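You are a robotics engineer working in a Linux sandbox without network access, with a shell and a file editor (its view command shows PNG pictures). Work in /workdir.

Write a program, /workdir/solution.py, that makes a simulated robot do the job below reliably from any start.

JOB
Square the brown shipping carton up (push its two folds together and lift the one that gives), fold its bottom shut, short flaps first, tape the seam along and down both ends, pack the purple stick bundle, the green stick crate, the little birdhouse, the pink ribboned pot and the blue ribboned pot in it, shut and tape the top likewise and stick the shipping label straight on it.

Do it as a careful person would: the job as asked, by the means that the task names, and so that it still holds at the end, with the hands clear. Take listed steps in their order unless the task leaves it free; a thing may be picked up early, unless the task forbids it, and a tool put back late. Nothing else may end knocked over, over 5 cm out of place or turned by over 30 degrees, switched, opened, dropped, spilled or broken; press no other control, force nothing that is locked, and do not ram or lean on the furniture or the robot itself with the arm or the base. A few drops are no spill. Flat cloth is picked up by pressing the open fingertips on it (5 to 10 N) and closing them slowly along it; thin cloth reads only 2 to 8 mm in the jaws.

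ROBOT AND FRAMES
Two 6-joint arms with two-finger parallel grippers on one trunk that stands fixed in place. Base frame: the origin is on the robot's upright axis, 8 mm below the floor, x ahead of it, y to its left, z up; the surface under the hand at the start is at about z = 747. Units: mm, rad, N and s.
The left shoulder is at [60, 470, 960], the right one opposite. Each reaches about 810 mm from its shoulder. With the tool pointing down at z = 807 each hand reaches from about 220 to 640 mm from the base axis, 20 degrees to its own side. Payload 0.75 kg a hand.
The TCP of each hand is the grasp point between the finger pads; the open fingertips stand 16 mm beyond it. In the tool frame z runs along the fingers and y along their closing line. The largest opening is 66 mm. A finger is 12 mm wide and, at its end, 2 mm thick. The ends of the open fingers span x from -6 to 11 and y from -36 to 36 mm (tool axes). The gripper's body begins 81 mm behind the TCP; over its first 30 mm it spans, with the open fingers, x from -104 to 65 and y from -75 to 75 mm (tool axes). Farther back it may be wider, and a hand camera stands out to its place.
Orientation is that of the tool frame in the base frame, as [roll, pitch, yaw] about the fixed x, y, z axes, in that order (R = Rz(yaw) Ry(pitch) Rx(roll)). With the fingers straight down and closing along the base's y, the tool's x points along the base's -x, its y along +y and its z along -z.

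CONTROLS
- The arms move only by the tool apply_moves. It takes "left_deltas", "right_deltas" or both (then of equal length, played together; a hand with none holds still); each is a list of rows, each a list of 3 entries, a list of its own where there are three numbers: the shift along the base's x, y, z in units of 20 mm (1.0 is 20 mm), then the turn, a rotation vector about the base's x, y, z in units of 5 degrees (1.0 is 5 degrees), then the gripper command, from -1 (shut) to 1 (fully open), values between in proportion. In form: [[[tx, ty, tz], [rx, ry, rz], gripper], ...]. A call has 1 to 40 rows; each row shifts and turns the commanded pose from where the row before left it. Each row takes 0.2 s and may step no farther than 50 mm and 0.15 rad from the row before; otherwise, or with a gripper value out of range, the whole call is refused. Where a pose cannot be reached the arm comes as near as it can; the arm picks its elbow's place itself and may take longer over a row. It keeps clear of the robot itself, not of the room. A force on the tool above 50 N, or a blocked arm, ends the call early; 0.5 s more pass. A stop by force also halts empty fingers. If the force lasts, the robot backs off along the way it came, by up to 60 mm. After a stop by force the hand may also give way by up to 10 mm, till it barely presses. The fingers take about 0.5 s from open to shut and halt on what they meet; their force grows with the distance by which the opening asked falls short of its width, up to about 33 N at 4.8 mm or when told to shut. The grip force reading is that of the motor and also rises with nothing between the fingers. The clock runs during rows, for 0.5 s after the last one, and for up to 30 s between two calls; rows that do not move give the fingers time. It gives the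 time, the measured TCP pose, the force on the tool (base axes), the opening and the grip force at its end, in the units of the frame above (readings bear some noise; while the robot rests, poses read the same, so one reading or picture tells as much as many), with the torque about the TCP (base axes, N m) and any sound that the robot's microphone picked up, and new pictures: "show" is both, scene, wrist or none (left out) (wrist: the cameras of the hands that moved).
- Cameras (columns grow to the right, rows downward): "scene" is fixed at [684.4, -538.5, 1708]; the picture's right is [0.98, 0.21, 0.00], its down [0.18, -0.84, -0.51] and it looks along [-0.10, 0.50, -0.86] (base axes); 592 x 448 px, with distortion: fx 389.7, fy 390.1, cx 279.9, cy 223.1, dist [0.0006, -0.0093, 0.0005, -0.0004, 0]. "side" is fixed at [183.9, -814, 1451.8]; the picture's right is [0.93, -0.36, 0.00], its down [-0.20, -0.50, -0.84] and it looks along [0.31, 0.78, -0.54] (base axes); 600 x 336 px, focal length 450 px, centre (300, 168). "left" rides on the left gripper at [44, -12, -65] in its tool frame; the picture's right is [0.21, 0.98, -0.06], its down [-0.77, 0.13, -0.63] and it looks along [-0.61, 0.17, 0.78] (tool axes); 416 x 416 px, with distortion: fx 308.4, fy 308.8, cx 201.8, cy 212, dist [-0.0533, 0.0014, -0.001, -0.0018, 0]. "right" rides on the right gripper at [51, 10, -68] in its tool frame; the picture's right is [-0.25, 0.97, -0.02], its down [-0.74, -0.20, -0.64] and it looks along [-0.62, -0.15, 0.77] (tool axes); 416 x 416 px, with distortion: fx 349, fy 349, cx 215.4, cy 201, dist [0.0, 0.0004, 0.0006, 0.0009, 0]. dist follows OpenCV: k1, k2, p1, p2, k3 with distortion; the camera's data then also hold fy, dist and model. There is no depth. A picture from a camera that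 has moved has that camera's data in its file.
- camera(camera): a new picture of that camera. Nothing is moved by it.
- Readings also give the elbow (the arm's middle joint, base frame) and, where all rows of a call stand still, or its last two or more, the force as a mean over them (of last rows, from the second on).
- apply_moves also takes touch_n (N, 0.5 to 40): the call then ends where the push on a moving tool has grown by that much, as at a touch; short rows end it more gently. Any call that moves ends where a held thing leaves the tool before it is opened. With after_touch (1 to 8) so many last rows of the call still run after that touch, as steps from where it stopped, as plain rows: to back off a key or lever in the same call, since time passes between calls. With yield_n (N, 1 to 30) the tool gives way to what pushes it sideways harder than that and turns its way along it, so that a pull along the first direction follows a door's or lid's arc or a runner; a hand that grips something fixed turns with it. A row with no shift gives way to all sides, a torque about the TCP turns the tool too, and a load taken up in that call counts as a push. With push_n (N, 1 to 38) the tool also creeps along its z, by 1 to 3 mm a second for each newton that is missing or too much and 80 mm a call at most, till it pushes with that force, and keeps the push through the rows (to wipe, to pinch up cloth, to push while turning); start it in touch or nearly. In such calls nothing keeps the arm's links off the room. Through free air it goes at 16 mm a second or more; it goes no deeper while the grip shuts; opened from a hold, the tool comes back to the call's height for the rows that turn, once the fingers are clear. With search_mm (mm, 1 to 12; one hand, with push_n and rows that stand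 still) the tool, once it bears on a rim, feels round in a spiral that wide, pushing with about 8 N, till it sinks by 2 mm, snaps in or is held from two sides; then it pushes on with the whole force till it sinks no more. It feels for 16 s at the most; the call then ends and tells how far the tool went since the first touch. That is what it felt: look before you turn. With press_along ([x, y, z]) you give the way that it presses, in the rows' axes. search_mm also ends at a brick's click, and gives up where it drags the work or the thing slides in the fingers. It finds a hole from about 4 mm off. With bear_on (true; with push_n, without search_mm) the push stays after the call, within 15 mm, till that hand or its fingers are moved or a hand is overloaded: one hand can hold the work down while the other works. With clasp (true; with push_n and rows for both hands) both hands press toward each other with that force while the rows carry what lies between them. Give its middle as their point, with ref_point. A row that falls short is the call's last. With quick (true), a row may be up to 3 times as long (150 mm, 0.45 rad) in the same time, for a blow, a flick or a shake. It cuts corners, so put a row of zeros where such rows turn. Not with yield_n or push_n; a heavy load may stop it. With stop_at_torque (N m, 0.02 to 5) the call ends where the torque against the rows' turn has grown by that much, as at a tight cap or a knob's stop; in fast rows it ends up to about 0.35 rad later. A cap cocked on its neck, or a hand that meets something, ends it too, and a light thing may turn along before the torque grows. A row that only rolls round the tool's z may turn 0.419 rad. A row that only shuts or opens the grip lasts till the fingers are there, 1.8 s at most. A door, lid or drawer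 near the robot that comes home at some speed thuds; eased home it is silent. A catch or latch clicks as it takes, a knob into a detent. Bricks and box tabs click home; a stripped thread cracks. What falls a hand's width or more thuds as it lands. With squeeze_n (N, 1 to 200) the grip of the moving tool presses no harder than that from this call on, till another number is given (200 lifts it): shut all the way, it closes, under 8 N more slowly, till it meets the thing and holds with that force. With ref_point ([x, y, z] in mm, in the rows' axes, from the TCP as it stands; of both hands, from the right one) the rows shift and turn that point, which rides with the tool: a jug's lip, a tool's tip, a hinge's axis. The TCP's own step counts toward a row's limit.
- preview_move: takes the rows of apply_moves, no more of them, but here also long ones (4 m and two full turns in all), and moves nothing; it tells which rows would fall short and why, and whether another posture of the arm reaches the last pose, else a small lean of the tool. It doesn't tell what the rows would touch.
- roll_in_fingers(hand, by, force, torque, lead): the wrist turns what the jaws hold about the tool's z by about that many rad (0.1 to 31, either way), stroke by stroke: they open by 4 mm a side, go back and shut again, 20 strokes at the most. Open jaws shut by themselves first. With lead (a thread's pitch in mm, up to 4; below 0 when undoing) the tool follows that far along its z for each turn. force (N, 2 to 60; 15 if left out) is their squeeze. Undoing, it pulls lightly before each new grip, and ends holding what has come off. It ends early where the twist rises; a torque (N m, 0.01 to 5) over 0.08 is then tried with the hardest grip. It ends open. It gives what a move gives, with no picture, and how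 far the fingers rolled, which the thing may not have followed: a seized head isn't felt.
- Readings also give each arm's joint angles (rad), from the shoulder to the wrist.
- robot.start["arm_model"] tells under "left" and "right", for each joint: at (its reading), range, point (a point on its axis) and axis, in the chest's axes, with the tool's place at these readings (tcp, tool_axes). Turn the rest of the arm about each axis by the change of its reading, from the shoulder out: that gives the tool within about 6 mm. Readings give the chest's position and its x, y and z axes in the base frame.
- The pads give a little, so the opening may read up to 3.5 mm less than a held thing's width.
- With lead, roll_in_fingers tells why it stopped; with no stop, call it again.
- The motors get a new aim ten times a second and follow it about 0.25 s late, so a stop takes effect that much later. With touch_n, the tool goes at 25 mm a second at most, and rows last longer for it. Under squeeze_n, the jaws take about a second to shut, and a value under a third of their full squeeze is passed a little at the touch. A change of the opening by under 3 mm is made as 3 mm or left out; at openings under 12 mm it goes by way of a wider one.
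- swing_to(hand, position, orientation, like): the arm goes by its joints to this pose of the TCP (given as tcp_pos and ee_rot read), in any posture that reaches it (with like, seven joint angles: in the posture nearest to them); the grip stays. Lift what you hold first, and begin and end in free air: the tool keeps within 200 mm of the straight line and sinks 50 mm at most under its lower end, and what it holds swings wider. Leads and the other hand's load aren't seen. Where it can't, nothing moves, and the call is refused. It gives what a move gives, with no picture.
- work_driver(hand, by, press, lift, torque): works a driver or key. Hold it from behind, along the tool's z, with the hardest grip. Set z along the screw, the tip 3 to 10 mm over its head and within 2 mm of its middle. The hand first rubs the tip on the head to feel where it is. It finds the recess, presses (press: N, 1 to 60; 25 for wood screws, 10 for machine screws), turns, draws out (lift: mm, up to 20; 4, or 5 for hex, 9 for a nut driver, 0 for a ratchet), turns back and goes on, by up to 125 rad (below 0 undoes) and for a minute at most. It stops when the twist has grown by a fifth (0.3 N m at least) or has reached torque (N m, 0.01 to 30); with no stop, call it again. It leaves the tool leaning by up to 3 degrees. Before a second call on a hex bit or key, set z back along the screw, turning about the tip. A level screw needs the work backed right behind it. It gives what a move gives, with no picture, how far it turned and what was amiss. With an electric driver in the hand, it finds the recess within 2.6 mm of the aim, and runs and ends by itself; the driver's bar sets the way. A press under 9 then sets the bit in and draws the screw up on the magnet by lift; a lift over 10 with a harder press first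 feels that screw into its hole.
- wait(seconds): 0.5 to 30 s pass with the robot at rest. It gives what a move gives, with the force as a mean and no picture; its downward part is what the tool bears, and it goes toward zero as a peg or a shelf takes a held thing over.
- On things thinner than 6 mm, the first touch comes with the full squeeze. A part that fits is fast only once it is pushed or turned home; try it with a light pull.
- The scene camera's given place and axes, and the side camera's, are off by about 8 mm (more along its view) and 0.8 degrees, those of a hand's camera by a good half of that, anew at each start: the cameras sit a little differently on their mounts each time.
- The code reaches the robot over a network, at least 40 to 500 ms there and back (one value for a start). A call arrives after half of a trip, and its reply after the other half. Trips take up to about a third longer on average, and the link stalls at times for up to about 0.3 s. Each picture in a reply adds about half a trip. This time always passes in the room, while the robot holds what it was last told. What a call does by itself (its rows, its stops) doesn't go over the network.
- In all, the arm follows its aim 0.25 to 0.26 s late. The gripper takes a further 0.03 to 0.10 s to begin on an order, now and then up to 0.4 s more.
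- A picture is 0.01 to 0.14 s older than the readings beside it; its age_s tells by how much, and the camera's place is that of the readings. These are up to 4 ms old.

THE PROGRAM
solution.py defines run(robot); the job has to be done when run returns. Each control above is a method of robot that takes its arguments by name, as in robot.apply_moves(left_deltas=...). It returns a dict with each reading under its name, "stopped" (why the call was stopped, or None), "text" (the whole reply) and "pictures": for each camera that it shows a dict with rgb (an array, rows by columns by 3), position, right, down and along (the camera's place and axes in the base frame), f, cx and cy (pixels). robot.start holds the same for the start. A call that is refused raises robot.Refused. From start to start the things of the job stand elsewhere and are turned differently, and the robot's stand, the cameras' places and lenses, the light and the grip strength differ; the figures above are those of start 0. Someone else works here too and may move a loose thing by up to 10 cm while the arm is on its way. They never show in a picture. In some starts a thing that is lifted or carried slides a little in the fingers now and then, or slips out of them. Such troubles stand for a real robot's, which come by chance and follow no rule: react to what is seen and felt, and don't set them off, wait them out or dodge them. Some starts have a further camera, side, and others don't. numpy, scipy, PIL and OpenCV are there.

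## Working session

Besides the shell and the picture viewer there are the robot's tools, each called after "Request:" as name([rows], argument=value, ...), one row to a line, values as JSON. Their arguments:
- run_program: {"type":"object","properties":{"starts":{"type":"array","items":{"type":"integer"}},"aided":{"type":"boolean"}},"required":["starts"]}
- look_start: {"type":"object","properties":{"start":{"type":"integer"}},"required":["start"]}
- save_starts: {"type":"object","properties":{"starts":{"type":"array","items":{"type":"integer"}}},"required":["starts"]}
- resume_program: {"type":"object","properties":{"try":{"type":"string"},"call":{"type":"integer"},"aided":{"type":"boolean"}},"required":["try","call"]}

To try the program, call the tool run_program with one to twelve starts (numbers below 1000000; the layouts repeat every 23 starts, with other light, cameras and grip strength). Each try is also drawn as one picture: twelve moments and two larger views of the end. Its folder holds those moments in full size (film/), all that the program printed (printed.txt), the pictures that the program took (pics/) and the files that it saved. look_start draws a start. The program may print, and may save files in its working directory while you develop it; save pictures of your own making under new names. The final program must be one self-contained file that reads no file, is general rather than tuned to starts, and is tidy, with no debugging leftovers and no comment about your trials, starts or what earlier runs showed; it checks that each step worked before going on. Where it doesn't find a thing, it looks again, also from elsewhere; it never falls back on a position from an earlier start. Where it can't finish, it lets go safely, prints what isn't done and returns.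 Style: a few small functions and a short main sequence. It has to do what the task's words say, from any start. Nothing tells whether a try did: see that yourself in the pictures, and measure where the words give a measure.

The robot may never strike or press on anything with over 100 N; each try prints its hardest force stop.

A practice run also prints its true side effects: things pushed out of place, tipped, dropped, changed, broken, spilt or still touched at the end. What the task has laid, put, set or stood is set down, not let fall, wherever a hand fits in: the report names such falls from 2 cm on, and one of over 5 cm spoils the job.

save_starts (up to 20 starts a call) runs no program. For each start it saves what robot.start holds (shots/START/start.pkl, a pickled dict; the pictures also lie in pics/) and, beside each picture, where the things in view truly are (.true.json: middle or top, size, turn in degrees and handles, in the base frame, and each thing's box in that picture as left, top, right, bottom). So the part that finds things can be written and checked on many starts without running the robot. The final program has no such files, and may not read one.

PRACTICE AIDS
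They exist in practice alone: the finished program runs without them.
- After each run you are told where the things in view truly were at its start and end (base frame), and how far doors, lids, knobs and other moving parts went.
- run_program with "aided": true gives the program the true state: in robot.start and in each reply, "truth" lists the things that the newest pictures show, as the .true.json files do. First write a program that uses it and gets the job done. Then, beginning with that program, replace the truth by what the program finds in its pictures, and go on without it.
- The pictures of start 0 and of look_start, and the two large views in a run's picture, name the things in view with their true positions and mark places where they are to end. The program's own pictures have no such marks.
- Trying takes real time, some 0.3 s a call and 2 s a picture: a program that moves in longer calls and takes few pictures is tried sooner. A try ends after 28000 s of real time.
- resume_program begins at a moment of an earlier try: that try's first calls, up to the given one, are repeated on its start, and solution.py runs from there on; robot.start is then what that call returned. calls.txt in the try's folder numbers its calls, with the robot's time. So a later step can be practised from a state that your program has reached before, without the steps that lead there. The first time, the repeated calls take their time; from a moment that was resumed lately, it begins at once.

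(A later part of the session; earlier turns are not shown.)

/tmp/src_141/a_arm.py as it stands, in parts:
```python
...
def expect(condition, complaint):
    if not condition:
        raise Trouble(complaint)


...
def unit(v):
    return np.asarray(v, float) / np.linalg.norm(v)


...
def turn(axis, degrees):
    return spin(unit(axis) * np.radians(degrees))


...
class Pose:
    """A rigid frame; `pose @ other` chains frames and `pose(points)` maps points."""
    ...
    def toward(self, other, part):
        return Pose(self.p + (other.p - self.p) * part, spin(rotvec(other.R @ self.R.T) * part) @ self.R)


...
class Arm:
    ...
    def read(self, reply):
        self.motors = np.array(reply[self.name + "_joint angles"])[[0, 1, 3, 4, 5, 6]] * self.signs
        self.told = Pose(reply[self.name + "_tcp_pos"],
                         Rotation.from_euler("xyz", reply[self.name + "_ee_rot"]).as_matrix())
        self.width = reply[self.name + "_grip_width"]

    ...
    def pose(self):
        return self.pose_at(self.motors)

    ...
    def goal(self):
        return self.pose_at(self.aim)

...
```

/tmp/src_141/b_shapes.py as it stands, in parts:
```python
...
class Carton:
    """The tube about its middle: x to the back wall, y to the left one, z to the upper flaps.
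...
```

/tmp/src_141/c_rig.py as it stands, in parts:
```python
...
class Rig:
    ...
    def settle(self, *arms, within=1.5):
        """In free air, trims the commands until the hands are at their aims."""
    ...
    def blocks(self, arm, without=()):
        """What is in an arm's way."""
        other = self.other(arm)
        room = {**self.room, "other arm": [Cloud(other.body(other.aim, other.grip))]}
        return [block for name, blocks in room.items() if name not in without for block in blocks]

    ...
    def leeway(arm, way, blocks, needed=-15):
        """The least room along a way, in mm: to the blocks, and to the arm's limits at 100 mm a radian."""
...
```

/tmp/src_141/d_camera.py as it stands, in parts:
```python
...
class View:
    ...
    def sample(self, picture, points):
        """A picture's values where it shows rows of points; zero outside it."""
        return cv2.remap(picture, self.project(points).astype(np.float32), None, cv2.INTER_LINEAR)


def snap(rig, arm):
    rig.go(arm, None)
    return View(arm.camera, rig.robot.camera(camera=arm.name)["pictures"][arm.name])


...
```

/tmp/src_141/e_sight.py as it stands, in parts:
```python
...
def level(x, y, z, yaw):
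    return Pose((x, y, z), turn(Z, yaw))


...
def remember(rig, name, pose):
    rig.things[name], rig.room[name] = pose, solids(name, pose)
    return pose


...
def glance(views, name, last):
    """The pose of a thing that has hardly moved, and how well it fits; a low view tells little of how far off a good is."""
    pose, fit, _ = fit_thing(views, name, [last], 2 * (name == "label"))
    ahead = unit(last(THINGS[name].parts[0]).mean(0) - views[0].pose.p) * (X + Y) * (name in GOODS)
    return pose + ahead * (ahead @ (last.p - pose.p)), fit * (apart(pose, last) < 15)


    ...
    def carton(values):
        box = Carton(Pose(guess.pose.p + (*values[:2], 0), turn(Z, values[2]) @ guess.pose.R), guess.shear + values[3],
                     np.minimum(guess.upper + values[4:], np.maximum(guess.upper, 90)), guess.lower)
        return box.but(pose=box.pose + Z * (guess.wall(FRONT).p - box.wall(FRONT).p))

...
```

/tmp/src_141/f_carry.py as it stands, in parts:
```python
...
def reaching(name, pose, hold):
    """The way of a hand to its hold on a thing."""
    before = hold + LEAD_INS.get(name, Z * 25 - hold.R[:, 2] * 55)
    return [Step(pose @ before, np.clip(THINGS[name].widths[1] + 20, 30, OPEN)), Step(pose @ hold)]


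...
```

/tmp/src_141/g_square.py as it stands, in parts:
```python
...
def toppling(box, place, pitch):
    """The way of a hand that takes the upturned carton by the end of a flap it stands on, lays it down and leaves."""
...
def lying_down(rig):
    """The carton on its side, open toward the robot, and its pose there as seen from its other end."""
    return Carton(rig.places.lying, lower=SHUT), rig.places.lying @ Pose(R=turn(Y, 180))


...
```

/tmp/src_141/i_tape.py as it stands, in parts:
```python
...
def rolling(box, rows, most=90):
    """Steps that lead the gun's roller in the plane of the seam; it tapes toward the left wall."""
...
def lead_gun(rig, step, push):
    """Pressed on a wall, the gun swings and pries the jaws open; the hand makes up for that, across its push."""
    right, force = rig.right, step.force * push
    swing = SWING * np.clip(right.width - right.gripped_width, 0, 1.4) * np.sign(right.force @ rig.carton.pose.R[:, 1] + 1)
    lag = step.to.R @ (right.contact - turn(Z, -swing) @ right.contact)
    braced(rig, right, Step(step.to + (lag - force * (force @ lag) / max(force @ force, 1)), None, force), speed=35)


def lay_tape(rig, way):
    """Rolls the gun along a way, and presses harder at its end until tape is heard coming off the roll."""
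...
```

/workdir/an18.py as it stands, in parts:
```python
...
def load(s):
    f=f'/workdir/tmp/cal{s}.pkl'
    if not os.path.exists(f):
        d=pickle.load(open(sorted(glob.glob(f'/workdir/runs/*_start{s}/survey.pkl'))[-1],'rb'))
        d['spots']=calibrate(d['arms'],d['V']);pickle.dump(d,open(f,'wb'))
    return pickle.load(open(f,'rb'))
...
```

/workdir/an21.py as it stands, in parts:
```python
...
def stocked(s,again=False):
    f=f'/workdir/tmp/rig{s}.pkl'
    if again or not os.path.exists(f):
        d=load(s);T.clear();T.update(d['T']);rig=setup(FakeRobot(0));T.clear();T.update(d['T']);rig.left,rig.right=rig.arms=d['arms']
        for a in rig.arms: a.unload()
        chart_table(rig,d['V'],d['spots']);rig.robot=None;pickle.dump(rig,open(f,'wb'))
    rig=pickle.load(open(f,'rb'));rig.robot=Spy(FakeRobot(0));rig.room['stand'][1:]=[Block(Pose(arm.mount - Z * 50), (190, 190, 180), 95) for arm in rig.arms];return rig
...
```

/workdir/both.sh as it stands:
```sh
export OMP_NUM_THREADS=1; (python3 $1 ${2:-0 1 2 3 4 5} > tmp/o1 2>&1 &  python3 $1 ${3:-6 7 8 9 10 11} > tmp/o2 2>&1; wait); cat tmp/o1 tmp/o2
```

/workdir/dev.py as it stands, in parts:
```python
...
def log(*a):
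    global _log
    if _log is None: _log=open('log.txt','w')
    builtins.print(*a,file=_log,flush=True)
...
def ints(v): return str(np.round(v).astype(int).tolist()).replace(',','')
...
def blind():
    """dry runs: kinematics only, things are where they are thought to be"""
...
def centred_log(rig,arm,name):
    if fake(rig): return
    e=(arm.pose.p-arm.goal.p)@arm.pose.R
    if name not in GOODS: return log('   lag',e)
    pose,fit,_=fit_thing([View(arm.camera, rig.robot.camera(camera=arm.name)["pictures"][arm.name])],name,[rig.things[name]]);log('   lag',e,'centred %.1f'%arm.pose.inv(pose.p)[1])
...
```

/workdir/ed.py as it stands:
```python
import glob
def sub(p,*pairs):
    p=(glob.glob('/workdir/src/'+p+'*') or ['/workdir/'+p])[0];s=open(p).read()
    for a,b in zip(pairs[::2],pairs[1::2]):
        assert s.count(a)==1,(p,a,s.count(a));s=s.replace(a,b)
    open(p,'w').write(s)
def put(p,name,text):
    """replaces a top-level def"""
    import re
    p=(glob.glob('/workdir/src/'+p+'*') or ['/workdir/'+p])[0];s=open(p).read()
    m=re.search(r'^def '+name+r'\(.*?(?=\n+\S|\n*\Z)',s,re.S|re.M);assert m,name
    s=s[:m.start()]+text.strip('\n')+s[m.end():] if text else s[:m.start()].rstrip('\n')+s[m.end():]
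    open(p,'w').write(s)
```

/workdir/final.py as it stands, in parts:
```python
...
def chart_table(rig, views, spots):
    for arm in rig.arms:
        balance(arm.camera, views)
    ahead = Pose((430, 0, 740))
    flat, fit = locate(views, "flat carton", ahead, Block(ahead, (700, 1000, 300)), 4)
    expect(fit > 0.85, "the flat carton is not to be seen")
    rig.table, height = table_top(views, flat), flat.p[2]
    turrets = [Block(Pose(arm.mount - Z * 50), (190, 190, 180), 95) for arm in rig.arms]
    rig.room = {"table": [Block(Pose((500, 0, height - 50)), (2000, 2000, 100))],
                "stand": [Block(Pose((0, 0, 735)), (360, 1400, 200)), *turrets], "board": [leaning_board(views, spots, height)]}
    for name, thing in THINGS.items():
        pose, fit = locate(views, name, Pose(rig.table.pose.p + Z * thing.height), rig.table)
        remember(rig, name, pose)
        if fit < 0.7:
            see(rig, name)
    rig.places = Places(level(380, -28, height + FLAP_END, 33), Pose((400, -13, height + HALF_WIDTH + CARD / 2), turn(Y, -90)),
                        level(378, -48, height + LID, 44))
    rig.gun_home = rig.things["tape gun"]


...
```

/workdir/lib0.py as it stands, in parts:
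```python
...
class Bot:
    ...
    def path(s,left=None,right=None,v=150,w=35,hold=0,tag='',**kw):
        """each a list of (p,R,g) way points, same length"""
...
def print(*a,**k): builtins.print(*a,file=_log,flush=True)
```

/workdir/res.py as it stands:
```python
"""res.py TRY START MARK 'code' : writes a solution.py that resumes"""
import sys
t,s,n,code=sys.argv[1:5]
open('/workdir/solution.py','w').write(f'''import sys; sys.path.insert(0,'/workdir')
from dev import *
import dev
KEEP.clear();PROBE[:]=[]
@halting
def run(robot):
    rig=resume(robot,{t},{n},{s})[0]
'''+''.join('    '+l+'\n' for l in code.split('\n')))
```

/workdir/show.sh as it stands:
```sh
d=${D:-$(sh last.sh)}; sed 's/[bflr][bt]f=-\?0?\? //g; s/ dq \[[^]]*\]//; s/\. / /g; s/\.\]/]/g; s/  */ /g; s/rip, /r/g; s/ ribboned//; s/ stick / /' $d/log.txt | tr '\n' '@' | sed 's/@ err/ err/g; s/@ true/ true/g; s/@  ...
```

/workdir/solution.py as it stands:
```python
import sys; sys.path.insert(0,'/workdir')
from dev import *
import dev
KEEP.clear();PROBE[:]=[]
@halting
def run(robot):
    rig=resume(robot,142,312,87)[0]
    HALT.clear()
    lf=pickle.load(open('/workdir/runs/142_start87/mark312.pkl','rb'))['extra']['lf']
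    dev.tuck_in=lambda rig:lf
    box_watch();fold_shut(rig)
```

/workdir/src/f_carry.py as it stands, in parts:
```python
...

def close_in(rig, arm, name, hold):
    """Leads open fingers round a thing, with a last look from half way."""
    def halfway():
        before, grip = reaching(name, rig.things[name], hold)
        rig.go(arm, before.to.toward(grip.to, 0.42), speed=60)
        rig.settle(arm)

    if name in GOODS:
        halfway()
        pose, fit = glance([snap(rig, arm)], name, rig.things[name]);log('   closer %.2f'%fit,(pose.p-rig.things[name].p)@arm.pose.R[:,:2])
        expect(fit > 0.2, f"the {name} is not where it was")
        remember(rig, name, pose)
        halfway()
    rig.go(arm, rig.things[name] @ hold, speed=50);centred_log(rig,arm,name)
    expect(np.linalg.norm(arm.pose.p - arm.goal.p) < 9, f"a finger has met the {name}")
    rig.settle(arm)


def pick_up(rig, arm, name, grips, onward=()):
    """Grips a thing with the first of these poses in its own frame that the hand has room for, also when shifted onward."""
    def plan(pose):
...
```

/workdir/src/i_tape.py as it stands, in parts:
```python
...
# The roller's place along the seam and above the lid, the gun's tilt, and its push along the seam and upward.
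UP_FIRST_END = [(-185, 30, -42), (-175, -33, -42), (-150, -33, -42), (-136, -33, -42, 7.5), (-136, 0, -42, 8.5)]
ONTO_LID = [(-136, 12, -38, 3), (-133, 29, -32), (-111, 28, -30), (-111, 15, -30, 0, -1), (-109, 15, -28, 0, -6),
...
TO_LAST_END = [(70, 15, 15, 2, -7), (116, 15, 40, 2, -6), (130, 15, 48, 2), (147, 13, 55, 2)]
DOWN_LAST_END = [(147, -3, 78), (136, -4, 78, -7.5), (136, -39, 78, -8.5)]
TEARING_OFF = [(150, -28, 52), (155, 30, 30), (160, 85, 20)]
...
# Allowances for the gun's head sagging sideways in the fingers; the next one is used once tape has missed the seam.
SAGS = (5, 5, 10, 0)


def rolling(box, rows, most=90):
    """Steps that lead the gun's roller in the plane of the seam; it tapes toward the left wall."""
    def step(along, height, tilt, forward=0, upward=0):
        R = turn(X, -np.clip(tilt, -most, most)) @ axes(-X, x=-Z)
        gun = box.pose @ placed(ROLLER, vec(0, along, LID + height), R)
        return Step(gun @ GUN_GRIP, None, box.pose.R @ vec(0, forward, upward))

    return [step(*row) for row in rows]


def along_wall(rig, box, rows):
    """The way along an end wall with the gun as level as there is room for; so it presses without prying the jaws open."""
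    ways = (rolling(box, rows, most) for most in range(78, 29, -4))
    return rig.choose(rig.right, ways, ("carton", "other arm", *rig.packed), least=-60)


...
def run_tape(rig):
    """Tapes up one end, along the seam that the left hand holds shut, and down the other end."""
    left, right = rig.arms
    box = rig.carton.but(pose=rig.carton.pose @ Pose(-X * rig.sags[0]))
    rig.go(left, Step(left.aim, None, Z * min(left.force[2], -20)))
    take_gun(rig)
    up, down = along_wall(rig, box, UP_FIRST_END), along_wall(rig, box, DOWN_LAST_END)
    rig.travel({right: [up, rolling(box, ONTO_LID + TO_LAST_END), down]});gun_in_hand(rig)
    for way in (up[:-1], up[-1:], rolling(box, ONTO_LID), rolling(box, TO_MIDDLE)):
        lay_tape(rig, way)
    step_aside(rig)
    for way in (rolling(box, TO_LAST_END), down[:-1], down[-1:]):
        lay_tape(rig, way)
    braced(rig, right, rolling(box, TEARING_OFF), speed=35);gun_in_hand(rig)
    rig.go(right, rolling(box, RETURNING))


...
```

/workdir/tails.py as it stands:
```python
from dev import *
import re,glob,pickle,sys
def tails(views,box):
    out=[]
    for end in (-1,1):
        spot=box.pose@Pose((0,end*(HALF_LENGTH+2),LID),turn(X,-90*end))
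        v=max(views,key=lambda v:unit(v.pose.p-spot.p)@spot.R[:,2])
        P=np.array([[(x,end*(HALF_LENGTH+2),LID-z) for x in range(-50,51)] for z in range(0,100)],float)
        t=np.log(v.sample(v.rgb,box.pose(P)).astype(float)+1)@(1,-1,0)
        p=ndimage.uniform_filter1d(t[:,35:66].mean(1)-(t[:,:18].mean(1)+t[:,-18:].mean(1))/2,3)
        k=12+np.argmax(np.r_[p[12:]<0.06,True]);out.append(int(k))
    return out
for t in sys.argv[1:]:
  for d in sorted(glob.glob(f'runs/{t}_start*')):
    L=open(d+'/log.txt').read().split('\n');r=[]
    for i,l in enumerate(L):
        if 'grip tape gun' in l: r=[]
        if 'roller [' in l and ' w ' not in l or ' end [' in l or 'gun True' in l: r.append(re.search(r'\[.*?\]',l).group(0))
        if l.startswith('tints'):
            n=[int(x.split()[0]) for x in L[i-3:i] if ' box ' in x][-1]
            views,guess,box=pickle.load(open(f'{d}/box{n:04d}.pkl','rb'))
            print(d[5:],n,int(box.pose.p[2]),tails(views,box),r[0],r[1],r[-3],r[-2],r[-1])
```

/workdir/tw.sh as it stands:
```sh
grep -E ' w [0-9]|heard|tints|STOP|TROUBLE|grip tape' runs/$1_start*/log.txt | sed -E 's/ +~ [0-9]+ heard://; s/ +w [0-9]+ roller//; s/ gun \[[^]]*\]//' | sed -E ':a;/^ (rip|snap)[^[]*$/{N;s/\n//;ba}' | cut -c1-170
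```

Request:
resume_program(try="142_start87", call=312, aided=true)

```text
start 87: the program ran to its end; ended at 723 s after 83 calls; force stops 0; side effects: pc carton back bottom is still touched; pc carton front bottom is still touched; picture: runs/143_start87/film.png
truly, at the start (base frame, mm): purple stick bundle middle [492.0, 294.0, 747.0], turned 3.0 degrees; brown shipping carton inside top [412.0, 100.0, 824.0], turned -116.0 degrees; green stick crate middle [344.0, 274.0, 751.0], turned 174.0 degrees; little birdhouse middle [615.0, 180.0, 766.0], turned -106.0 degrees; pink ribboned pot middle [515.0, 364.0, 766.0], turned 72.0 degrees; blue ribboned pot middle [405.0, 358.0, 766.0], turned 121.0 degrees; shipping label middle [586.0, -337.0, 810.0], turned -110.0 degrees; brown shipping carton back wall middle [379.0, -72.0, 747.0], turned to 178.0 degrees (shut 90.0, open 0.0); brown shipping carton back bottom flap middle [294.0, -32.0, 747.0], turned to 0.0 degrees (shut 90.0, open 0.0); brown shipping carton right wall middle [363.0, -104.0, 740.0], turned to 2.0 degrees (shut 90.0, open 0.0); brown shipping carton back top flap middle [463.0, -113.0, 747.0], turned to 0.0 degrees (shut 90.0, open 0.0); brown shipping carton right top flap middle [445.0, -143.0, 740.0], turned to -0.0 degrees (shut 90.0, open 0.0); brown shipping carton left bottom flap middle [386.0, 151.0, 744.0], turned to 0.0 degrees (shut 90.0, open 0.0); brown shipping carton front bottom flap middle [368.0, 121.0, 737.0], turned to 0.0 degrees (shut 90.0, open 0.0); brown shipping carton left wall middle [468.0, 112.0, 744.0], turned to 2.0 degrees (shut 90.0, open 0.0); brown shipping carton front top flap middle [537.0, 40.0, 737.0], turned to 0.0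 degrees (shut 90.0, open 0.0)
truly, at the end (base frame, mm): brown shipping carton middle [314.0, -83.0, 871.0], turned -55.0 degrees; purple stick bundle middle [492.0, 294.0, 747.0], turned 3.0 degrees; brown shipping carton inside top [384.0, -33.0, 916.0], turned -55.0 degrees; green stick crate middle [344.0, 274.0, 751.0], turned 174.0 degrees; little birdhouse middle [616.0, 183.0, 766.0], turned -111.0 degrees; pink ribboned pot middle [515.0, 364.0, 766.0], turned 72.0 degrees; blue ribboned pot middle [405.0, 358.0, 766.0], turned 121.0 degrees; shipping label middle [586.0, -337.0, 810.0], turned -110.0 degrees; brown shipping carton left bottom flap middle [339.0, 30.0, 918.0], turned to 90.0 degrees (shut 90.0, open 0.0); brown shipping carton left wall middle [315.0, 66.0, 871.0], turned to 89.0 degrees (shut 90.0, open 0.0); brown shipping carton front bottom flap middle [349.0, -58.0, 922.0], turned to 90.3 degrees (shut 90.0, open 0.0); brown shipping carton back bottom flap middle [422.0, -10.0, 922.0], turned to 90.3 degrees (shut 90.0, open 0.0); brown shipping carton back wall middle [457.0, 15.0, 872.0], turned to 91.0 degrees (shut 90.0, open 0.0); brown shipping carton right bottom flap middle [431.0, -97.0, 918.0], turned to 90.0 degrees (shut 90.0, open 0.0); brown shipping carton left top flap middle [315.0, 66.0, 782.0], turned to 0.0 degrees (shut 90.0, open 0.0); brown shipping carton front top flap middle [316.0, -81.0, 778.0], turned to 3.6 degrees (shut 90.0, open 0.0)
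truly, parts that move: brown shipping carton back wall turns from 90 (shut) to 0 (open) degrees: 178 at the start, 90.6 to 178 on the way, 91 at the end; brown shipping carton back bottom flap turns from 90 (shut) to 0 (open) degrees: 0 at the start, -1.4 to 90.3 on the way, 90.3 at the end; brown shipping carton right wall turns from 90 (shut) to 0 (open) degrees: 2 at the start, 2 to 89.4 on the way, 89 at the end; brown shipping carton back top flap turns from 90 (shut) to 0 (open) degrees: 0 at the start, -2.1 to 0 on the way, -2.1 at the end; brown shipping carton right top flap turns from 90 (shut) to 0 (open) degrees: -0 at the start, -0 to -0 on the way, -0 at the end; brown shipping carton left bottom flap turns from 90 (shut) to 0 (open) degrees: 0 at the start, 0 to 94.7 on the way, 90 at the end; brown shipping carton front bottom flap turns from 90 (shut) to 0 (open) degrees: 0 at the start, -1.3 to 90.3 on the way, 90.3 at the end; brown shipping carton left wall turns from 90 (shut) to 0 (open) degrees: 2 at the start, 2 to 89.4 on the way, 89 at the end
```

```bash
cd /workdir && cut -c1-120 runs/143_start87/log.txt | sed -n '4,24p;33,$p'
```

```text
  b 323 [4 -1] -2 bbf=-0 fbf=-1 lbf=87 rbf=95 | [2 0 -4] [-4 -2 -5] 16.0
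  b 325 [-3 0] -1 bbf=8 fbf=-1 lbf=78 rbf=95 | [4 2 -1] [-4 -2 -5] 11.6
  b 327 [-7 0] -1 bbf=24 fbf=-1 lbf=82 rbf=95 | [3 2 -6] [-4 -2 -4] 11.6
  b 329 [-6 1] -1 bbf=44 fbf=-1 lbf=86 rbf=95 | [3 2 -6] [-4 -2 -4] 6.8
!! STOP call 330 stopped in row 4 (left hand): the held thing left the tool; the commanded pose is now the measured one
  b 332 [-8 2] 0 bbf=45 fbf=-1 lbf=86 rbf=93 | [0 4 -7] [-2 -1 -2] 5.2
  b 334 [-7 2] 0 bbf=43 fbf=-1 lbf=86 rbf=92 | [1 4 -7] [-1 0 -2] 6.4
  b 336 [-7 2] 0 bbf=43 fbf=-1 lbf=86 rbf=90 | [0 4 -7] [0 -2 -2] 6.4
  b 342 [-7 2] 0 bbf=44 fbf=-1 lbf=86 rbf=90 | [0 4 -7] [0 1 0] 6.4
  b 344 [-7 2] 0 bbf=44 fbf=-1 lbf=86 rbf=90 | [0 4 -7] [0 1 -1] 6.4
  b 346 [-7 1] 0 bbf=44 fbf=6 lbf=86 rbf=89 | [1 4 -7] [-2 1 -2] 6.0
!! STOP call 347 stopped in row 1 (left hand): the held thing left the tool; the commanded pose is now the measured one
  b 349 [-2 -2] 1 bbf=45 fbf=17 lbf=86 rbf=88 | [2 4 -7] [-1 -1 -3] 5.6
  b 351 [-3 -4] 1 bbf=45 fbf=32 lbf=87 rbf=88 | [2 3 -8] [0 -1 -2] 5.6
  b 353 [-4 -4] 1 bbf=45 fbf=48 lbf=88 rbf=88 | [1 3 -8] [0 -1 -4] 6.0
  b 355 [-4 -4] 1 bbf=45 fbf=63 lbf=89 rbf=88 | [-1 3 -8] [-1 0 -6] 6.4
  b 357 [-4 -4] 1 bbf=45 fbf=77 lbf=89 rbf=89 | [-1 3 -8] [-1 0 -6] 6.4
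  b 359 [-6 -4] 1 bbf=45 fbf=90 lbf=90 rbf=90 | [-2 3 -8] [-2 0 -5] 6.4
  b 361 [-6 -4] 1 bbf=45 fbf=90 lbf=90 rbf=90 | [-1 3 -7] [-2 0 -5] 6.4
  b 363 [-6 -4] 1 bbf=24 fbf=90 lbf=90 rbf=90 | [-1 -1 0] [-2 -1 -6] 20.0
  b 365 [-6 -4] 1 bbf=24 fbf=90 lbf=90 rbf=90 | [-1 -1 3] [-2 -1 -6] 66.0
  b 383 [-5 -5] 1 bbf=90 fbf=90 lbf=90 rbf=90 | [-3 3 -4] [1 -5 -1] 66.0
  b 390 [-5 -5] 1 bbf=90 fbf=90 lbf=90 rbf=90 | [-3 3 -4] [-1 0 -1] 66.0
  b 394 [-5 -5] 1 bbf=90 fbf=90 lbf=90 rbf=90 | [-3 3 -4] [0 1 0] 66.0
395 box [383 -36 878] moved [0 -9] 2 shear 0 [90 90 89 90] 0.98 2
     true bbf=90 lbf=90 fbf=90 rbf=90 lsr=7 btf=-2 ftf=4 bw=91 walls off [-1 1 -1] [0 -3 0] [2 -3 0]
```

```bash
cd /workdir && cat an21.py | head -20; cat > an50.py <<'E'
from an21 import *
blind()
for s in sys.argv[1:]:
    rig=stocked(s);h=rig.table.pose.p[2];print(s,h)
    rig.room={k:v for k,v in rig.room.items() if k in('table','stand','board')}
    height=h;exec(re.search(r'rig.places = .*\n.*',open('/workdir/src/e_sight.py').read())[0])
    B=rig.blocks(rig.right,('other arm',))
    for z,xs,ys,yaws in((FLAP_END,(380,400),(-36,),(28,33,38,43,48,53)),(LID,(378,395),(-55,),(36,41,46,51,56))):
      for x,y in product(xs,ys):
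        o=[]
        for yaw in yaws:
            box=Carton(level(x,y,h+z,yaw),upper=SHUT);r=[]
            for rows in(UP_FIRST_END,DOWN_LAST_END):
                L=[(rig.leeway(rig.right,rolling(box,rows,m),B,-60),m) for m in range(78,29,-4)]
                l,m=next((e for e in L if e[0]>=15),max(L));r.append('%d:%d'%(m,l))
            r.append('%d'%rig.leeway(rig.right,rolling(box,ONTO_LID+TO_LAST_END),B,-60))
            if z==FLAP_END:
                lying,toppled=lying_down(rig);r.append('T%d'%max(rig.leeway(rig.right,toppling(box,toppled,p),rig.blocks(rig.right,('table','other arm')),-60) for p in(32,38,26)))
            o.append(f'{yaw}: '+' '.join(r))
        print(z,x,y,' | '.join(o))
E
sh both.sh an50.py 7 10
```

```text
from an18 import *
import dev
def stocked(s,again=False):
    f=f'/workdir/tmp/rig{s}.pkl'
    if again or not os.path.exists(f):
        d=load(s);T.clear();T.update(d['T']);rig=setup(FakeRobot(0));T.clear();T.update(d['T']);rig.left,rig.right=rig.arms=d['arms']
        for a in rig.arms: a.unload()
        chart_table(rig,d['V'],d['spots']);rig.robot=None;pickle.dump(rig,open(f,'wb'))
    rig=pickle.load(open(f,'rb'));rig.robot=Spy(FakeRobot(0));rig.room['stand'][1:]=[Block(Pose(arm.mount - Z * 50), (190, 190, 180), 95) for arm in rig.arms];return rig
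def ortho(V,z,k=2.5):
    P=grid(np.arange(900,100,-k),np.arange(620,-620,-k),(z,)).reshape(int(800/k),-1,3);tot=0;W=1e-9
    for v in V:
        m=v.project(P).astype(np.float32);w=cv2.remap(np.float32(classified(v)!=SHADES.index('dark')),m,None,cv2.INTER_LINEAR)*((v.pose.p[2]-z)/np.linalg.norm(v.pose.p-P,axis=-1))**40
        tot=tot+cv2.remap(v.rgb,m,None,cv2.INTER_LINEAR)/v.camera.grey*48*w[...,None];W=W+w
    return (tot/W[...,None]).clip(0,255).astype(np.uint8)
def px(p,k=2.5): return ((vec(620,900)-np.asarray(p)[...,1::-1])/k).astype(np.int32)
def draw(im,blocks,c):
    for b in blocks: cv2.polylines(im,[cv2.convexHull(px(b.outline(-1,1)))],True,c)
if __name__=='__main__':
  for s in sys.argv[1:]:
7 730.5088318299122
136.0 380 -36 28: 78:29 58:19 24 T29 | 33: 78:29 74:16 29 T29 | 38: 78:29 78:24 29 T29 | 43: 78:29 78:28 29 T26 | 48: 78:29 78:28 29 T18 | 53: 78:28 78:28 29 T10
136.0 400 -36 28: 78:29 58:19 24 T29 | 33: 78:29 74:16 29 T29 | 38: 78:29 78:24 29 T28 | 43: 78:29 78:28 29 T21 | 48: 78:28 78:28 29 T12 | 53: 78:28 78:29 29 T2
52.25 378 -55 36: 78:29 50:23 29 | 41: 78:29 50:23 29 | 46: 78:29 50:23 29 | 51: 78:29 50:23 29 | 56: 78:28 50:23 29
52.25 395 -55 36: 78:29 50:23 29 | 41: 78:29 50:23 29 | 46: 78:29 50:23 29 | 51: 78:29 50:23 29 | 56: 78:28 50:23 29
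10 746.5204370213501
136.0 380 -36 28: 78:29 58:18 22 T29 | 33: 78:29 78:15 29 T29 | 38: 78:29 78:27 29 T29 | 43: 78:29 78:28 29 T29 | 48: 78:29 78:28 29 T22 | 53: 78:28 78:28 29 T13
136.0 400 -36 28: 78:29 58:17 21 T29 | 33: 78:29 78:15 29 T29 | 38: 78:29 78:27 29 T29 | 43: 78:29 78:28 29 T24 | 48: 78:28 78:28 29 T16 | 53: 78:28 78:28 29 T5
52.25 378 -55 36: 78:29 58:19 29 | 41: 78:29 58:19 29 | 46: 78:29 58:19 29 | 51: 78:29 58:19 29 | 56: 78:28 58:19 29
52.25 395 -55 36: 78:29 58:19 29 | 41: 78:29 58:19 29 | 46: 78:29 58:19 29 | 51: 78:29 58:19 29 | 56: 78:28 58:19 29
```

```bash
cd /workdir && ls runs/141_start85/box*.jpg | tail -6 | tr '\n' ' '; cat > tmp/tl.py <<'E'
import sys;sys.path.insert(0,'/workdir');A=sys.argv[1:];sys.argv[1:]=[]
from tails import *
ims=[]
for f in A:
    views,guess,box=pickle.load(open(f,'rb'));row=[]
    for end in (-1,0,1):
        if end:
            spot=box.pose@Pose((0,end*(HALF_LENGTH+2),LID),turn(X,-90*end));P=np.array([[(x,end*(HALF_LENGTH+2),LID-z) for z in np.arange(0,100,.5)[::end]] for x in np.arange(-45,45,.5)])
        else: spot=box.pose@Pose(Z*LID);P=np.array([[(x,y,LID) for y in np.arange(-124,124,.5)] for x in np.arange(-45,45,.5)])
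        v=max(views,key=lambda v:unit(v.pose.p-spot.p)@spot.R[:,2]);row.append(v.sample(v.rgb,box.pose(P)))
    ims.append(np.hstack(row))
cv2.imwrite('tmp/tl.png',np.vstack(ims).astype(np.uint8)[...,::-1])
E
python3 tmp/tl.py $(ls runs/141_start85/box*.pkl | tail -4) runs/141_start96/box0520.pkl runs/141_start86/box0496.pkl; awk '/== mark 1096/,0' runs/141_start85/log.txt | grep "roller\|heard\|TROUBLE" | cut -c1-50 | sed 's/  */ /g;s/~ [0-9]* heard://' | tr '\n' ';'
```

```text
runs/141_start85/box0867.jpg runs/141_start85/box0911.jpg runs/141_start85/box0977.jpg runs/141_start85/box1050.jpg runs/141_start85/box1120.jpg runs/141_start85/box1207.jpg   rip; roller [1 -130 -31] 1.1;  rip; roller [0 -126 7] 1.4;  rip;  rip, rip, rip, rip; roller [-2 -42 13] 0.0;  rip, rip; roller [-1 21 14] 0.0;  rip, rip;  rip, rip; roller [-1 154 8] 0.0;  rip; roller [-1 124 -10] 1.7; roller [-1 121 -28] 1.7; roller [-1 118 -29] 2.4;  snap; roller [-1 115 -29] 2.8;TROUBLE no tape comes off the roll ['run_tape104',;TROUBLE no tape comes off the roll ['seal11', 'tap;  rip; roller [-4 -130 -34] 1.1;  rip; roller [-4 -125 7] 1.4;  rip;  rip, rip, rip; roller [-7 -43 13] 0.0;  rip, rip, rip; roller [-8 22 13] 0.0;  rip, rip;  rip, rip; roller [-8 155 6] 0.0; roller [-8 124 -10] 1.7; roller [-10 120 4] 2.4; roller [-9 115 5] 3.1;TROUBLE no tape comes off the roll ['run_tape104',;
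```

View /workdir/tmp/tl.png

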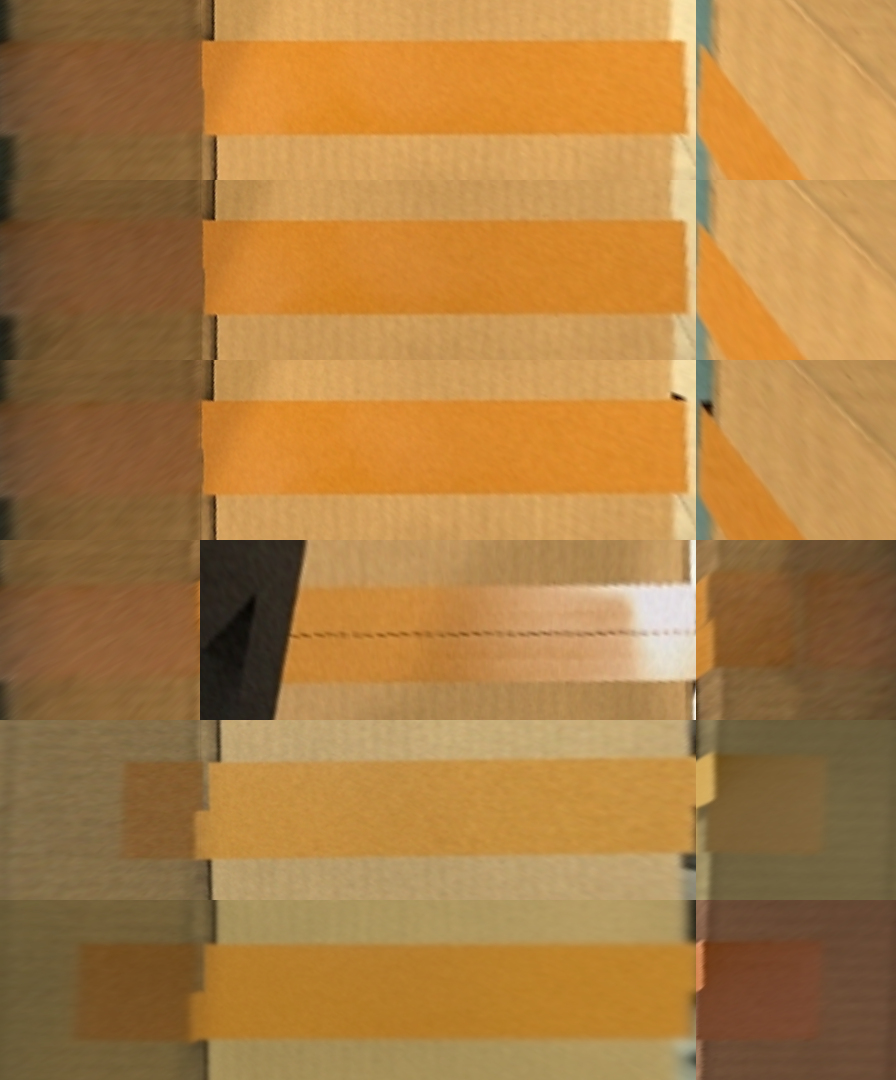

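```bash
cd /workdir && cat > rips.py <<'E'
import glob,re,sys
for t in sys.argv[1:]:
  for d in sorted(glob.glob(f'runs/{t}_start*')):
    o=None
    for l in open(d+'/log.txt'):
        if 'gun True' in l and o is None: o=[];continue
        if o is None: continue
        if 'heard' in l: o.append('r'*l.count('rip')+'S'*l.count('snap'))
        m=re.search(r'roller \[(\S+) (\S+) (\S+)\] (\S+)',l)
        if m: o.append(f'({m[3]}'+(f',{m[4]}' if float(m[4])>.5 else '')+')' if abs(int(m[2]))>100 and int(m[2])<150 else '|')
        if 'tints' in l or 'TROUBLE' in l: print(d[14:],''.join(o),l.strip()[:32]);o=None
E
python3 rips.py 141
```

```text
81 r(-33)r(-6)rrrr|rr|rrrrr|r(-12)r(-42)S tints [20 21 20 21 21 20 18]
81 r(-32)r(-5)rrrr|r|rrSrr|r(-7)r(-39,0.6)S tints [19 0 20 17 16 15 18]
81 r(-33)r(-4,0.8)rrrr|rr|rrrrr|r(-8,0.8)r(-37,1.0)S tints [19 21 20 16 15 14 18]
82 r(-33)r(-7)rrrr|rr|rrrrr|r(-11)r(-41)S tints [20 19 17 19 19 18 21]
85 r(-31,1.1)r(10,1.4)rrrrr|rr|rrrr|r(-9,1.7)r(-28,1.7)S tints [19 20 19 17 17 17 13]
85 r(-32,1.1)r(5,1.4)rrrr|rr|rrrr|(-12,1.7)(4,2.4)(6,2.8) TROUBLE no tape comes off the ro
85 r(-31,1.1)r(8,1.4)rrrr|rr|rrrr|(-11,1.7)(5,2.4)(6,3.1) TROUBLE no tape comes off the ro
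85 r(-31,1.1)r(9,1.7)rrrrr|rr|rrrr|r(-9,1.7)(-30,1.7)(-31,2.4)S(-30,3.1) TROUBLE no tape comes off the ro
85 r(-31,1.1)r(7,1.4)rrrrr|rr|rrrr|r(-10,1.7)(-28,1.7)(-29,2.4)S(-29,2.8) TROUBLE no tape comes off the ro
85 r(-34,1.1)r(7,1.4)rrrr|rrr|rrrr|(-10,1.7)(4,2.4)(5,3.1) TROUBLE no tape comes off the ro
86 r(-33,0.6)r(3,1.0)rrrr|rr|rrrr|r(-5,0.6)r(-34,1.0)S tints [24 23 24 22 21 20 24]
86 r(-31)r(-1,1.2)rrrrr|rr|rrrr|r(-6,1.2)r(-31,1.6)S tints [23 24 23 17 16 15 25]
87 r(-34,1.6)(12,2.4)r(17,2.4)rrrrr|rr|rrrr|r(-9,2.4)r(-25,2.4)S tints [21 21 21 17 16 16 21]
88 r(-36)r(-2,1.2)rrrrr|rr|rrrr|r(-9)r(-41)S tints [20 22 19 18 17 17 19]
88 r(-33)r(0,0.8)rrr|rr|rrrr|r(-8,1.2)r(-30,1.2)S tints [20 19 19 18 16 16 21]
89 r(-35)r(-6)rrrr|rr|rrrrr|r(-9)r(-41)rS tints [23 23 21 23 23 21 20]
89 r(-35)r(-6)rrrr|rr|rrrrr|r(-6)r(-40)S tints [24 23 25 19 16 15 20]
90 r(-33)r(-3,1.1)rrrrr|rr|rrrr|r(-6)r(-36,0.7)S tints [20 19 18 18 18 17 15]
90 r(-33)r(-4,0.9)rrrr|rr|rrrr|r(-9,1.1)r(-32,1.3)S tints [18 19 18 15 14 13 19]
91 r(-35)r(0,0.9)rrrr|rr|rrrr|r(-6,1.2)r(-28,1.2)S tints [21 19 19 18 19 19 13]
91 r(-32,0.9)r(4,1.2)rrrr|rr|rrrr|r(-9,1.7)rrS(-30,2.1)S tints [19 19 19 15 13 12 17]
92 r(-35)r(-2)rrrr|rr|rrrrr|r(-9)r(-41)S tints [24 25 23 23 23 22 17]
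92 r(-33)r(-3)rrrr|rr|rrrrr|r(-8)r(-38)S tints [23 24 24 15 12 10 23]
94 r(-33)r(-5)rrrr|rr|rrrr|r(-8)r(-39)S tints [20 20 19 18 18 18 14]
94 r(-31)r(-2,0.9)rrr|rr|rrrr|r(-6,0.7)r(-38,1.1)S tints [21 19 15 14 12 11 15]
96 r(-34)r(-7)rrrr|rr|rrrrr|r(-12)r(-41)S tints [16 17 16 17 16 16 11]
96 r(-32)r(-6)rrrr|rr|rrrr|r(-9)r(-43)S tints [16 17 17 13 12 13 17]
```

```bash
cd /workdir && awk '/ 6 packing/,/TROUBLE/' runs/141_start81/log.txt | grep -v heard | cut -c1-140 | sed 's/  */ /g' | tail -22; grep "stowed\|stowage" runs/141_start81/log.txt; grep -h "stowed" runs/141_start*/log.txt | awk '$NF>5' | tr '\n' ';'
```

```text
837 box [380 -52 788] moved [2 -4] 0 shear 0 [-8 55 -5 95] 0.97 2
 true bbf=90 lbf=90 fbf=90 rbf=90 lsr=7 btf=-5 ltf=49 ftf=-9 rtf=96 bw=91 walls off [3 -1 -1] [0 2 -1] [3 -1 -1] [2 1 -1]
877 box [393 -46 788] moved [13 6] 2 shear 0 [90 90 90 90] 0.99 2
 true bbf=90 lbf=90 fbf=90 rbf=90 lsr=7 btf=90 ltf=90 ftf=90 rtf=90 bw=91 walls off [3 0 -1] [0 3 -1] [2 2 -1]
881 saw tape gun [427 -462 765] 43 0.77 err [0 3]
 lag [ 0. -1.1 0.7]
885 grip tape gun right 21.8
 gun True centre [0 -1 1] dip -1 swing -0
 roller [-5 -136 -32] 0.0
 roller [-8 -132 -5] 0.3
 roller [-9 -44 14] -0.2
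 roller [-11 21 14] -0.2
 roller [-9 154 7] -0.2
 roller [-5 132 -7] 0.3
 roller [-7 128 -39] 0.6
 gun True centre [1 -1 3] dip 1 swing -3
back [0 0] 0
940 saw tape gun [432 -463 765] 42 0.79 err [2 3]
954 box [395 -47 788] moved [1 -1] 0 shear 0 [90 90 90 90] 0.97 4
 true bbf=90 lbf=90 fbf=90 rbf=90 lsr=7 btf=90 ltf=90 ftf=90 rtf=90 bw=91 walls off [3 0 -1] [0 3 -1] [2 1 -1] [1 2 -1]
tints [19 0 20 17 16 15 18]
TROUBLE the tape does not cover the seam and both ends ['seal11', 'tape_seam117', 'expect_tape55', 'expect23']
stowage 4.5 l-30[-24 -36 -135]0.13 l-15[-12 60 150]0.16 l-42[36 -72 -60]0.08 l-30[48 24 -30]0.26 l-30[-48 12 -165]0.18
   stowed True [-3 -1 12] tilt 3
   stowed True [1 9 26] tilt 25
   stowed True [1 -3 32] tilt 0
   stowed True [1 1 39] tilt 29
   stowed True [5 -19 28] tilt 0
   stowed True [1 9 26] tilt 25;   stowed True [1 1 39] tilt 29;   stowed True [5 0 31] tilt 8;   stowed True [-2 -5 29] tilt 6;   stowed True [-5 7 31] tilt 7;   stowed True [3 -1 31] tilt 9;
```

```bash
cd /workdir && python3 - <<'E'
from ed import *
sub('i_',"[(-185, 30, -42), (-175, -33, -42), (-150, -33, -42), (-136, -33, -42, 7.5), (-136, 0, -42, 8.5)]",
"[(-185, 30, -42), (-175, -41, -42), (-150, -41, -42), *[(-136, -41, -42, 7.5)] * 2, (-136, 0, -42, 8.5)]",
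"[(147, -3, 78), (136, -4, 78, -7.5), (136, -39, 78, -8.5)]","[(147, -5, 96), (136, -6, 96, -7.5), (136, -42, 78, -8.5)]",
"SAGS = (5, 5, 10, 0)","SAGS = (1, 1, 7, -4)\nSTEERING = turn(Z, -1.6)  # against the roller's drift toward the hand",
"def rolling(box, rows, most=90):","def rolling(box, rows, tilting=1.0):",
"turn(X, -np.clip(tilt, -most, most))","turn(X, -min(tilt * tilting, 78))",
"rolling(box, rows, most) for most in range(78, 29, -4))","rolling(box, rows, tilting) for tilting in np.arange(1, 0.5, -0.03))",
"*rig.packed), least=-60)","*rig.packed), 10, -60)",
"Pose(-X * rig.sags[0]))","Pose(-X * rig.sags[0], STEERING))",
"""    for way in (rolling(box, TO_LAST_END), down[:-1], down[-1:]):
        lay_tape(rig, way)
""","""    for way in (rolling(box, TO_LAST_END), down[:-1]):
        lay_tape(rig, way)
    lead_gun(rig, down[-1], 1);log('   roller',ints(rig.carton.pose.inv(rig.right.pose(rig.right.contact))-Z*LID),'%.1f'%(rig.right.width-rig.right.gripped_width))
""")
put('f_','close_in','''
def close_in(rig, arm, name, hold):
    """Leads open fingers round a thing, with a last look from half way or, if that shows too little, from farther back."""
    def advance(part):
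        before, grip = reaching(name, rig.things[name], hold)
        rig.go(arm, before.to.toward(grip.to, part), speed=60)
        rig.settle(arm)

    def found_from(part):
        advance(part)
        pose, fit = glance([snap(rig, arm)], name, rig.things[name]);log('   closer %.2f'%fit,(pose.p-rig.things[name].p)@arm.pose.R[:,:2])
        return fit > 0.2 and remember(rig, name, pose)

    if name in GOODS:
        expect(found_from(0.42) or found_from(0) or found_from(-0.5), f"the {name} is not where it was")
        advance(0.42)
    rig.go(arm, rig.things[name] @ hold, speed=50);centred_log(rig,arm,name)
    expect(np.linalg.norm(arm.pose.p - arm.goal.p) < 9, f"a finger has met the {name}")
    rig.settle(arm)
''')
sub('e_',"level(380, -28, height + FLAP_END, 33)","level(380, -28, height + FLAP_END, 37)")
E
python3 res.py 141 85 820 "HALT.clear();dev.MOST[0]=0
fold_shut(rig);mark(rig);tape_watch()
tape_seam(rig,rig.carton.bulk()[0].filling())"; sed -n 23,32p runs/141_start96/log.txt | cut -c1-140
```

```text
181 saw purple stick bundle [374 220 739] -33 0.87 err [0 0]
aside little birdhouse left [546 165] to [582 173] 0
186 saw little birdhouse [546 166 739] -38 0.92 err [0 0]
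   closer 0.00 [-149.4 -132.6]
TROUBLE the little birdhouse is not where it was ['make_room103', '<genexpr>103', 'put_aside80', 'pick_up105', 'close_in89', 'expect23']
== mark 196 trouble
flat to [450 0 739] -12
aside little birdhouse left [546 166] to [582 166] 0
212 saw little birdhouse [638 -115 739] -82 0.00 err [140 -345]
215 saw+ little birdhouse [498 230 739] -38 0.92 err [0 0]
```

Request:
resume_program(try="141_start85", call=820, aided=true)

```text
start 85: the program ran to its end; ended at 2303 s after 202 calls; force stops 0; side effects: none; picture: runs/144_start85/film.png
truly, at the start (base frame, mm): brown shipping carton middle [384.0, 20.0, 739.0], turned -96.0 degrees; purple stick bundle middle [402.0, 236.0, 749.0], turned 18.0 degrees; brown shipping carton inside top [339.0, 25.0, 826.0], turned -96.0 degrees; green stick crate middle [511.0, 323.0, 753.0], turned 30.0 degrees; little birdhouse middle [654.0, 341.0, 768.0], turned 2.0 degrees; pink ribboned pot middle [608.0, 270.0, 768.0], turned 102.0 degrees; blue ribboned pot middle [604.0, 122.0, 768.0], turned -81.0 degrees; shipping label middle [721.0, -366.0, 812.0], turned -83.0 degrees; brown shipping carton back wall middle [365.0, -149.0, 749.0], turned to 178.0 degrees (shut 90.0, open 0.0); brown shipping carton back bottom flap middle [272.0, -138.0, 749.0], turned to 0.0 degrees (shut 90.0, open 0.0); brown shipping carton back top flap middle [458.0, -159.0, 749.0], turned to 0.0 degrees (shut 90.0, open 0.0); brown shipping carton front bottom flap middle [290.0, 30.0, 739.0], turned to 0.0 degrees (shut 90.0, open 0.0); brown shipping carton left wall middle [388.0, 55.0, 746.0], turned to 2.0 degrees (shut 90.0, open 0.0); brown shipping carton left bottom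 flap middle [298.0, 65.0, 746.0], turned to 0.0 degrees (shut 90.0, open 0.0); brown shipping carton front top flap middle [477.0, 10.0, 739.0], turned to 0.0 degrees (shut 90.0, open 0.0); brown shipping carton left top flap middle [477.0, 45.0, 746.0], turned to 0.0 degrees (shut 90.0, open 0.0)
truly, at the end (base frame, mm): brown shipping carton middle [443.0, 15.0, 789.0], turned -42.0 degrees; purple stick bundle middle [363.0, -28.0, 756.0], turned 169.0 degrees; brown shipping carton inside top [385.0, -49.0, 745.0], turned -42.0 degrees; green stick crate middle [406.0, -99.0, 760.0], turned 109.0 degrees; little birdhouse middle [466.0, -71.0, 775.0], turned 77.0 degrees; pink ribboned pot middle [386.0, 20.0, 775.0], turned 136.0 degrees; blue ribboned pot middle [334.0, -76.0, 773.0], turned -169.0 degrees; shipping label middle [721.0, -366.0, 812.0], turned -83.0 degrees; brown shipping carton left top flap middle [327.0, 3.0, 836.0], turned to 90.0 degrees (shut 90.0, open 0.0); brown shipping carton back top flap middle [356.0, -82.0, 840.0], turned to 90.2 degrees (shut 90.0, open 0.0); brown shipping carton left wall middle [294.0, 32.0, 789.0], turned to 89.5 degrees (shut 90.0, open 0.0); brown shipping carton back wall middle [328.0, -115.0, 789.0], turned to 90.5 degrees (shut 90.0, open 0.0); brown shipping carton right top flap middle [443.0, -102.0, 836.0], turned to 90.0 degrees (shut 90.0, open 0.0); brown shipping carton front top flap middle [414.0, -17.0, 840.0], turned to 90.3 degrees (shut 90.0, open 0.0); brown shipping carton right wall middle [476.0, -131.0, 789.0], turned to 89.5 degrees (shut 90.0, open 0.0); red tape gun middle [431.0, -380.0, 766.0], turned 22.0 degrees
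truly, parts that move: brown shipping carton back wall turns from 90 (shut) to 0 (open) degrees: 178 at the start, 89.3 to 178 on the way, 90.5 at the end; brown shipping carton back bottom flap turns from 90 (shut) to 0 (open) degrees: 0 at the start, -4.1 to 90.3 on the way, 90 at the end; brown shipping carton back top flap turns from 90 (shut) to 0 (open) degrees: 0 at the start, -81 to 90.3 on the way, 90.2 at the end; brown shipping carton front bottom flap turns from 90 (shut) to 0 (open) degrees: 0 at the start, 0 to 90.3 on the way, 90 at the end; brown shipping carton left wall turns from 90 (shut) to 0 (open) degrees: 2 at the start, 2 to 90.7 on the way, 89.5 at the end; brown shipping carton left bottom flap turns from 90 (shut) to 0 (open) degrees: 0 at the start, 0 to 99.9 on the way, 89.7 at the end; brown shipping carton front top flap turns from 90 (shut) to 0 (open) degrees: 0 at the start, -81.3 to 90.3 on the way, 90.3 at the end; brown shipping carton left top flap turns from 90 (shut) to 0 (open) degrees: 0 at the start, -76.8 to 95.7 on the way, 90 at the end
```

```bash
cd /workdir; grep " box " runs/144_start85/log.txt | cut -c1-100; sh tw.sh 144 | cut -c1-110; python3 tmp/tl.py $(ls runs/144_start85/box*.pkl | tail -1)
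```

```text
849 box [373 -43 794] moved [0 -1] -1 shear 0 [-8 -39 -8 -39] 0.96 4
871 box [381 -53 794] moved [3 -5] -0 shear 0 [-7 56 -7 95] 0.98 2
914 box [389 -54 794] moved [8 -1] 4 shear 0 [90 90 90 90] 0.98 2
1022 box [388 -51 794] moved [-1 3] 0 shear 0 [90 90 90 90] 0.96 4
931 grip tape gun right 21.7
 [-11 -185 29] dip -0 sw -0 W 21.7 24.0 true [-9 -183 30]
 [-11 -173 -44] dip -1 sw -1 W 21.7 24.4 true [-7 -171 -41]
 [-11 -148 -42] dip -1 sw -0 W 21.7 24.1 true [-6 -147 -41]
 rip [-9 -129 -40] dip -0 sw 5 W 22.8 23.9 true [-7 -137 -52]
 [-11 -127 -31] dip -1 sw 6 W 23.1 24.2 true [-7 -136 -44]
 rip [-11 -124 10] dip -1 sw 7 W 23.4 23.8 true [-7 -136 -6]
 [-10 -125 22] dip -1 sw 2 W 22.0 23.9 true [-7 -125 17]
 [-10 -130 28] dip -1 sw 0 W 21.7 24.2 true [-6 -129 26]
 [-9 -110 24] dip -1 sw 1 W 21.7 24.1 true [-5 -109 22]
 [-7 -109 14] dip -1 sw -1 W 21.7 24.2 true [-3 -106 14]
 rip [-9 -108 12] dip -0 sw -1 W 21.7 24.2 true [-8 -104 12]
 rip, rip, rip [-11 -44 14] dip -1 sw -2 W 21.7 24.1 true [-8 -40 13]
 rip, rip [-9 20 15] dip -1 sw -1 W 21.7 24.2 true [-5 24 12]
 rip, rip [-2 74 15] dip -0 sw -1 W 21.7 23.8 true [-2 75 14]
 rip, rip [-2 122 10] dip 0 sw 2 W 22.0 23.9 true [-3 113 14]
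 [-2 138 7] dip -0 sw -0 W 21.7 24.2 true [-1 134 8]
 [-3 155 10] dip 0 sw -0 W 21.7 24.2 true [-3 150 10]
 [-2 149 -9] dip 0 sw -0 W 21.7 24.1 true [-4 143 -7]
 rip [-1 127 -7] dip -0 sw -10 W 24.1 24.1 true [1 138 -30]
 [0 121 -29] dip -1 sw -11 W 23.8 24.5 true [4 138 -50]
 [-3 150 -31] dip -1 sw -11 W 24.1 24.0 true [1 171 -50]
 [-1 155 27] dip -1 sw -10 W 24.1 24.0 true [2 180 18]
 snap [0 161 83] dip -0 sw -9 W 23.4 23.7 true [2 183 78]
tints [19 19 17 16 16 16 20]
```

```bash
cd /workdir && python3 tmp/tl.py $(ls runs/144_start85/box*.pkl | tail -1) runs/141_start86/box1082.pkl runs/141_start91/box1010.pkl runs/141_start96/box1064.pkl
```

```text
(no output)
```

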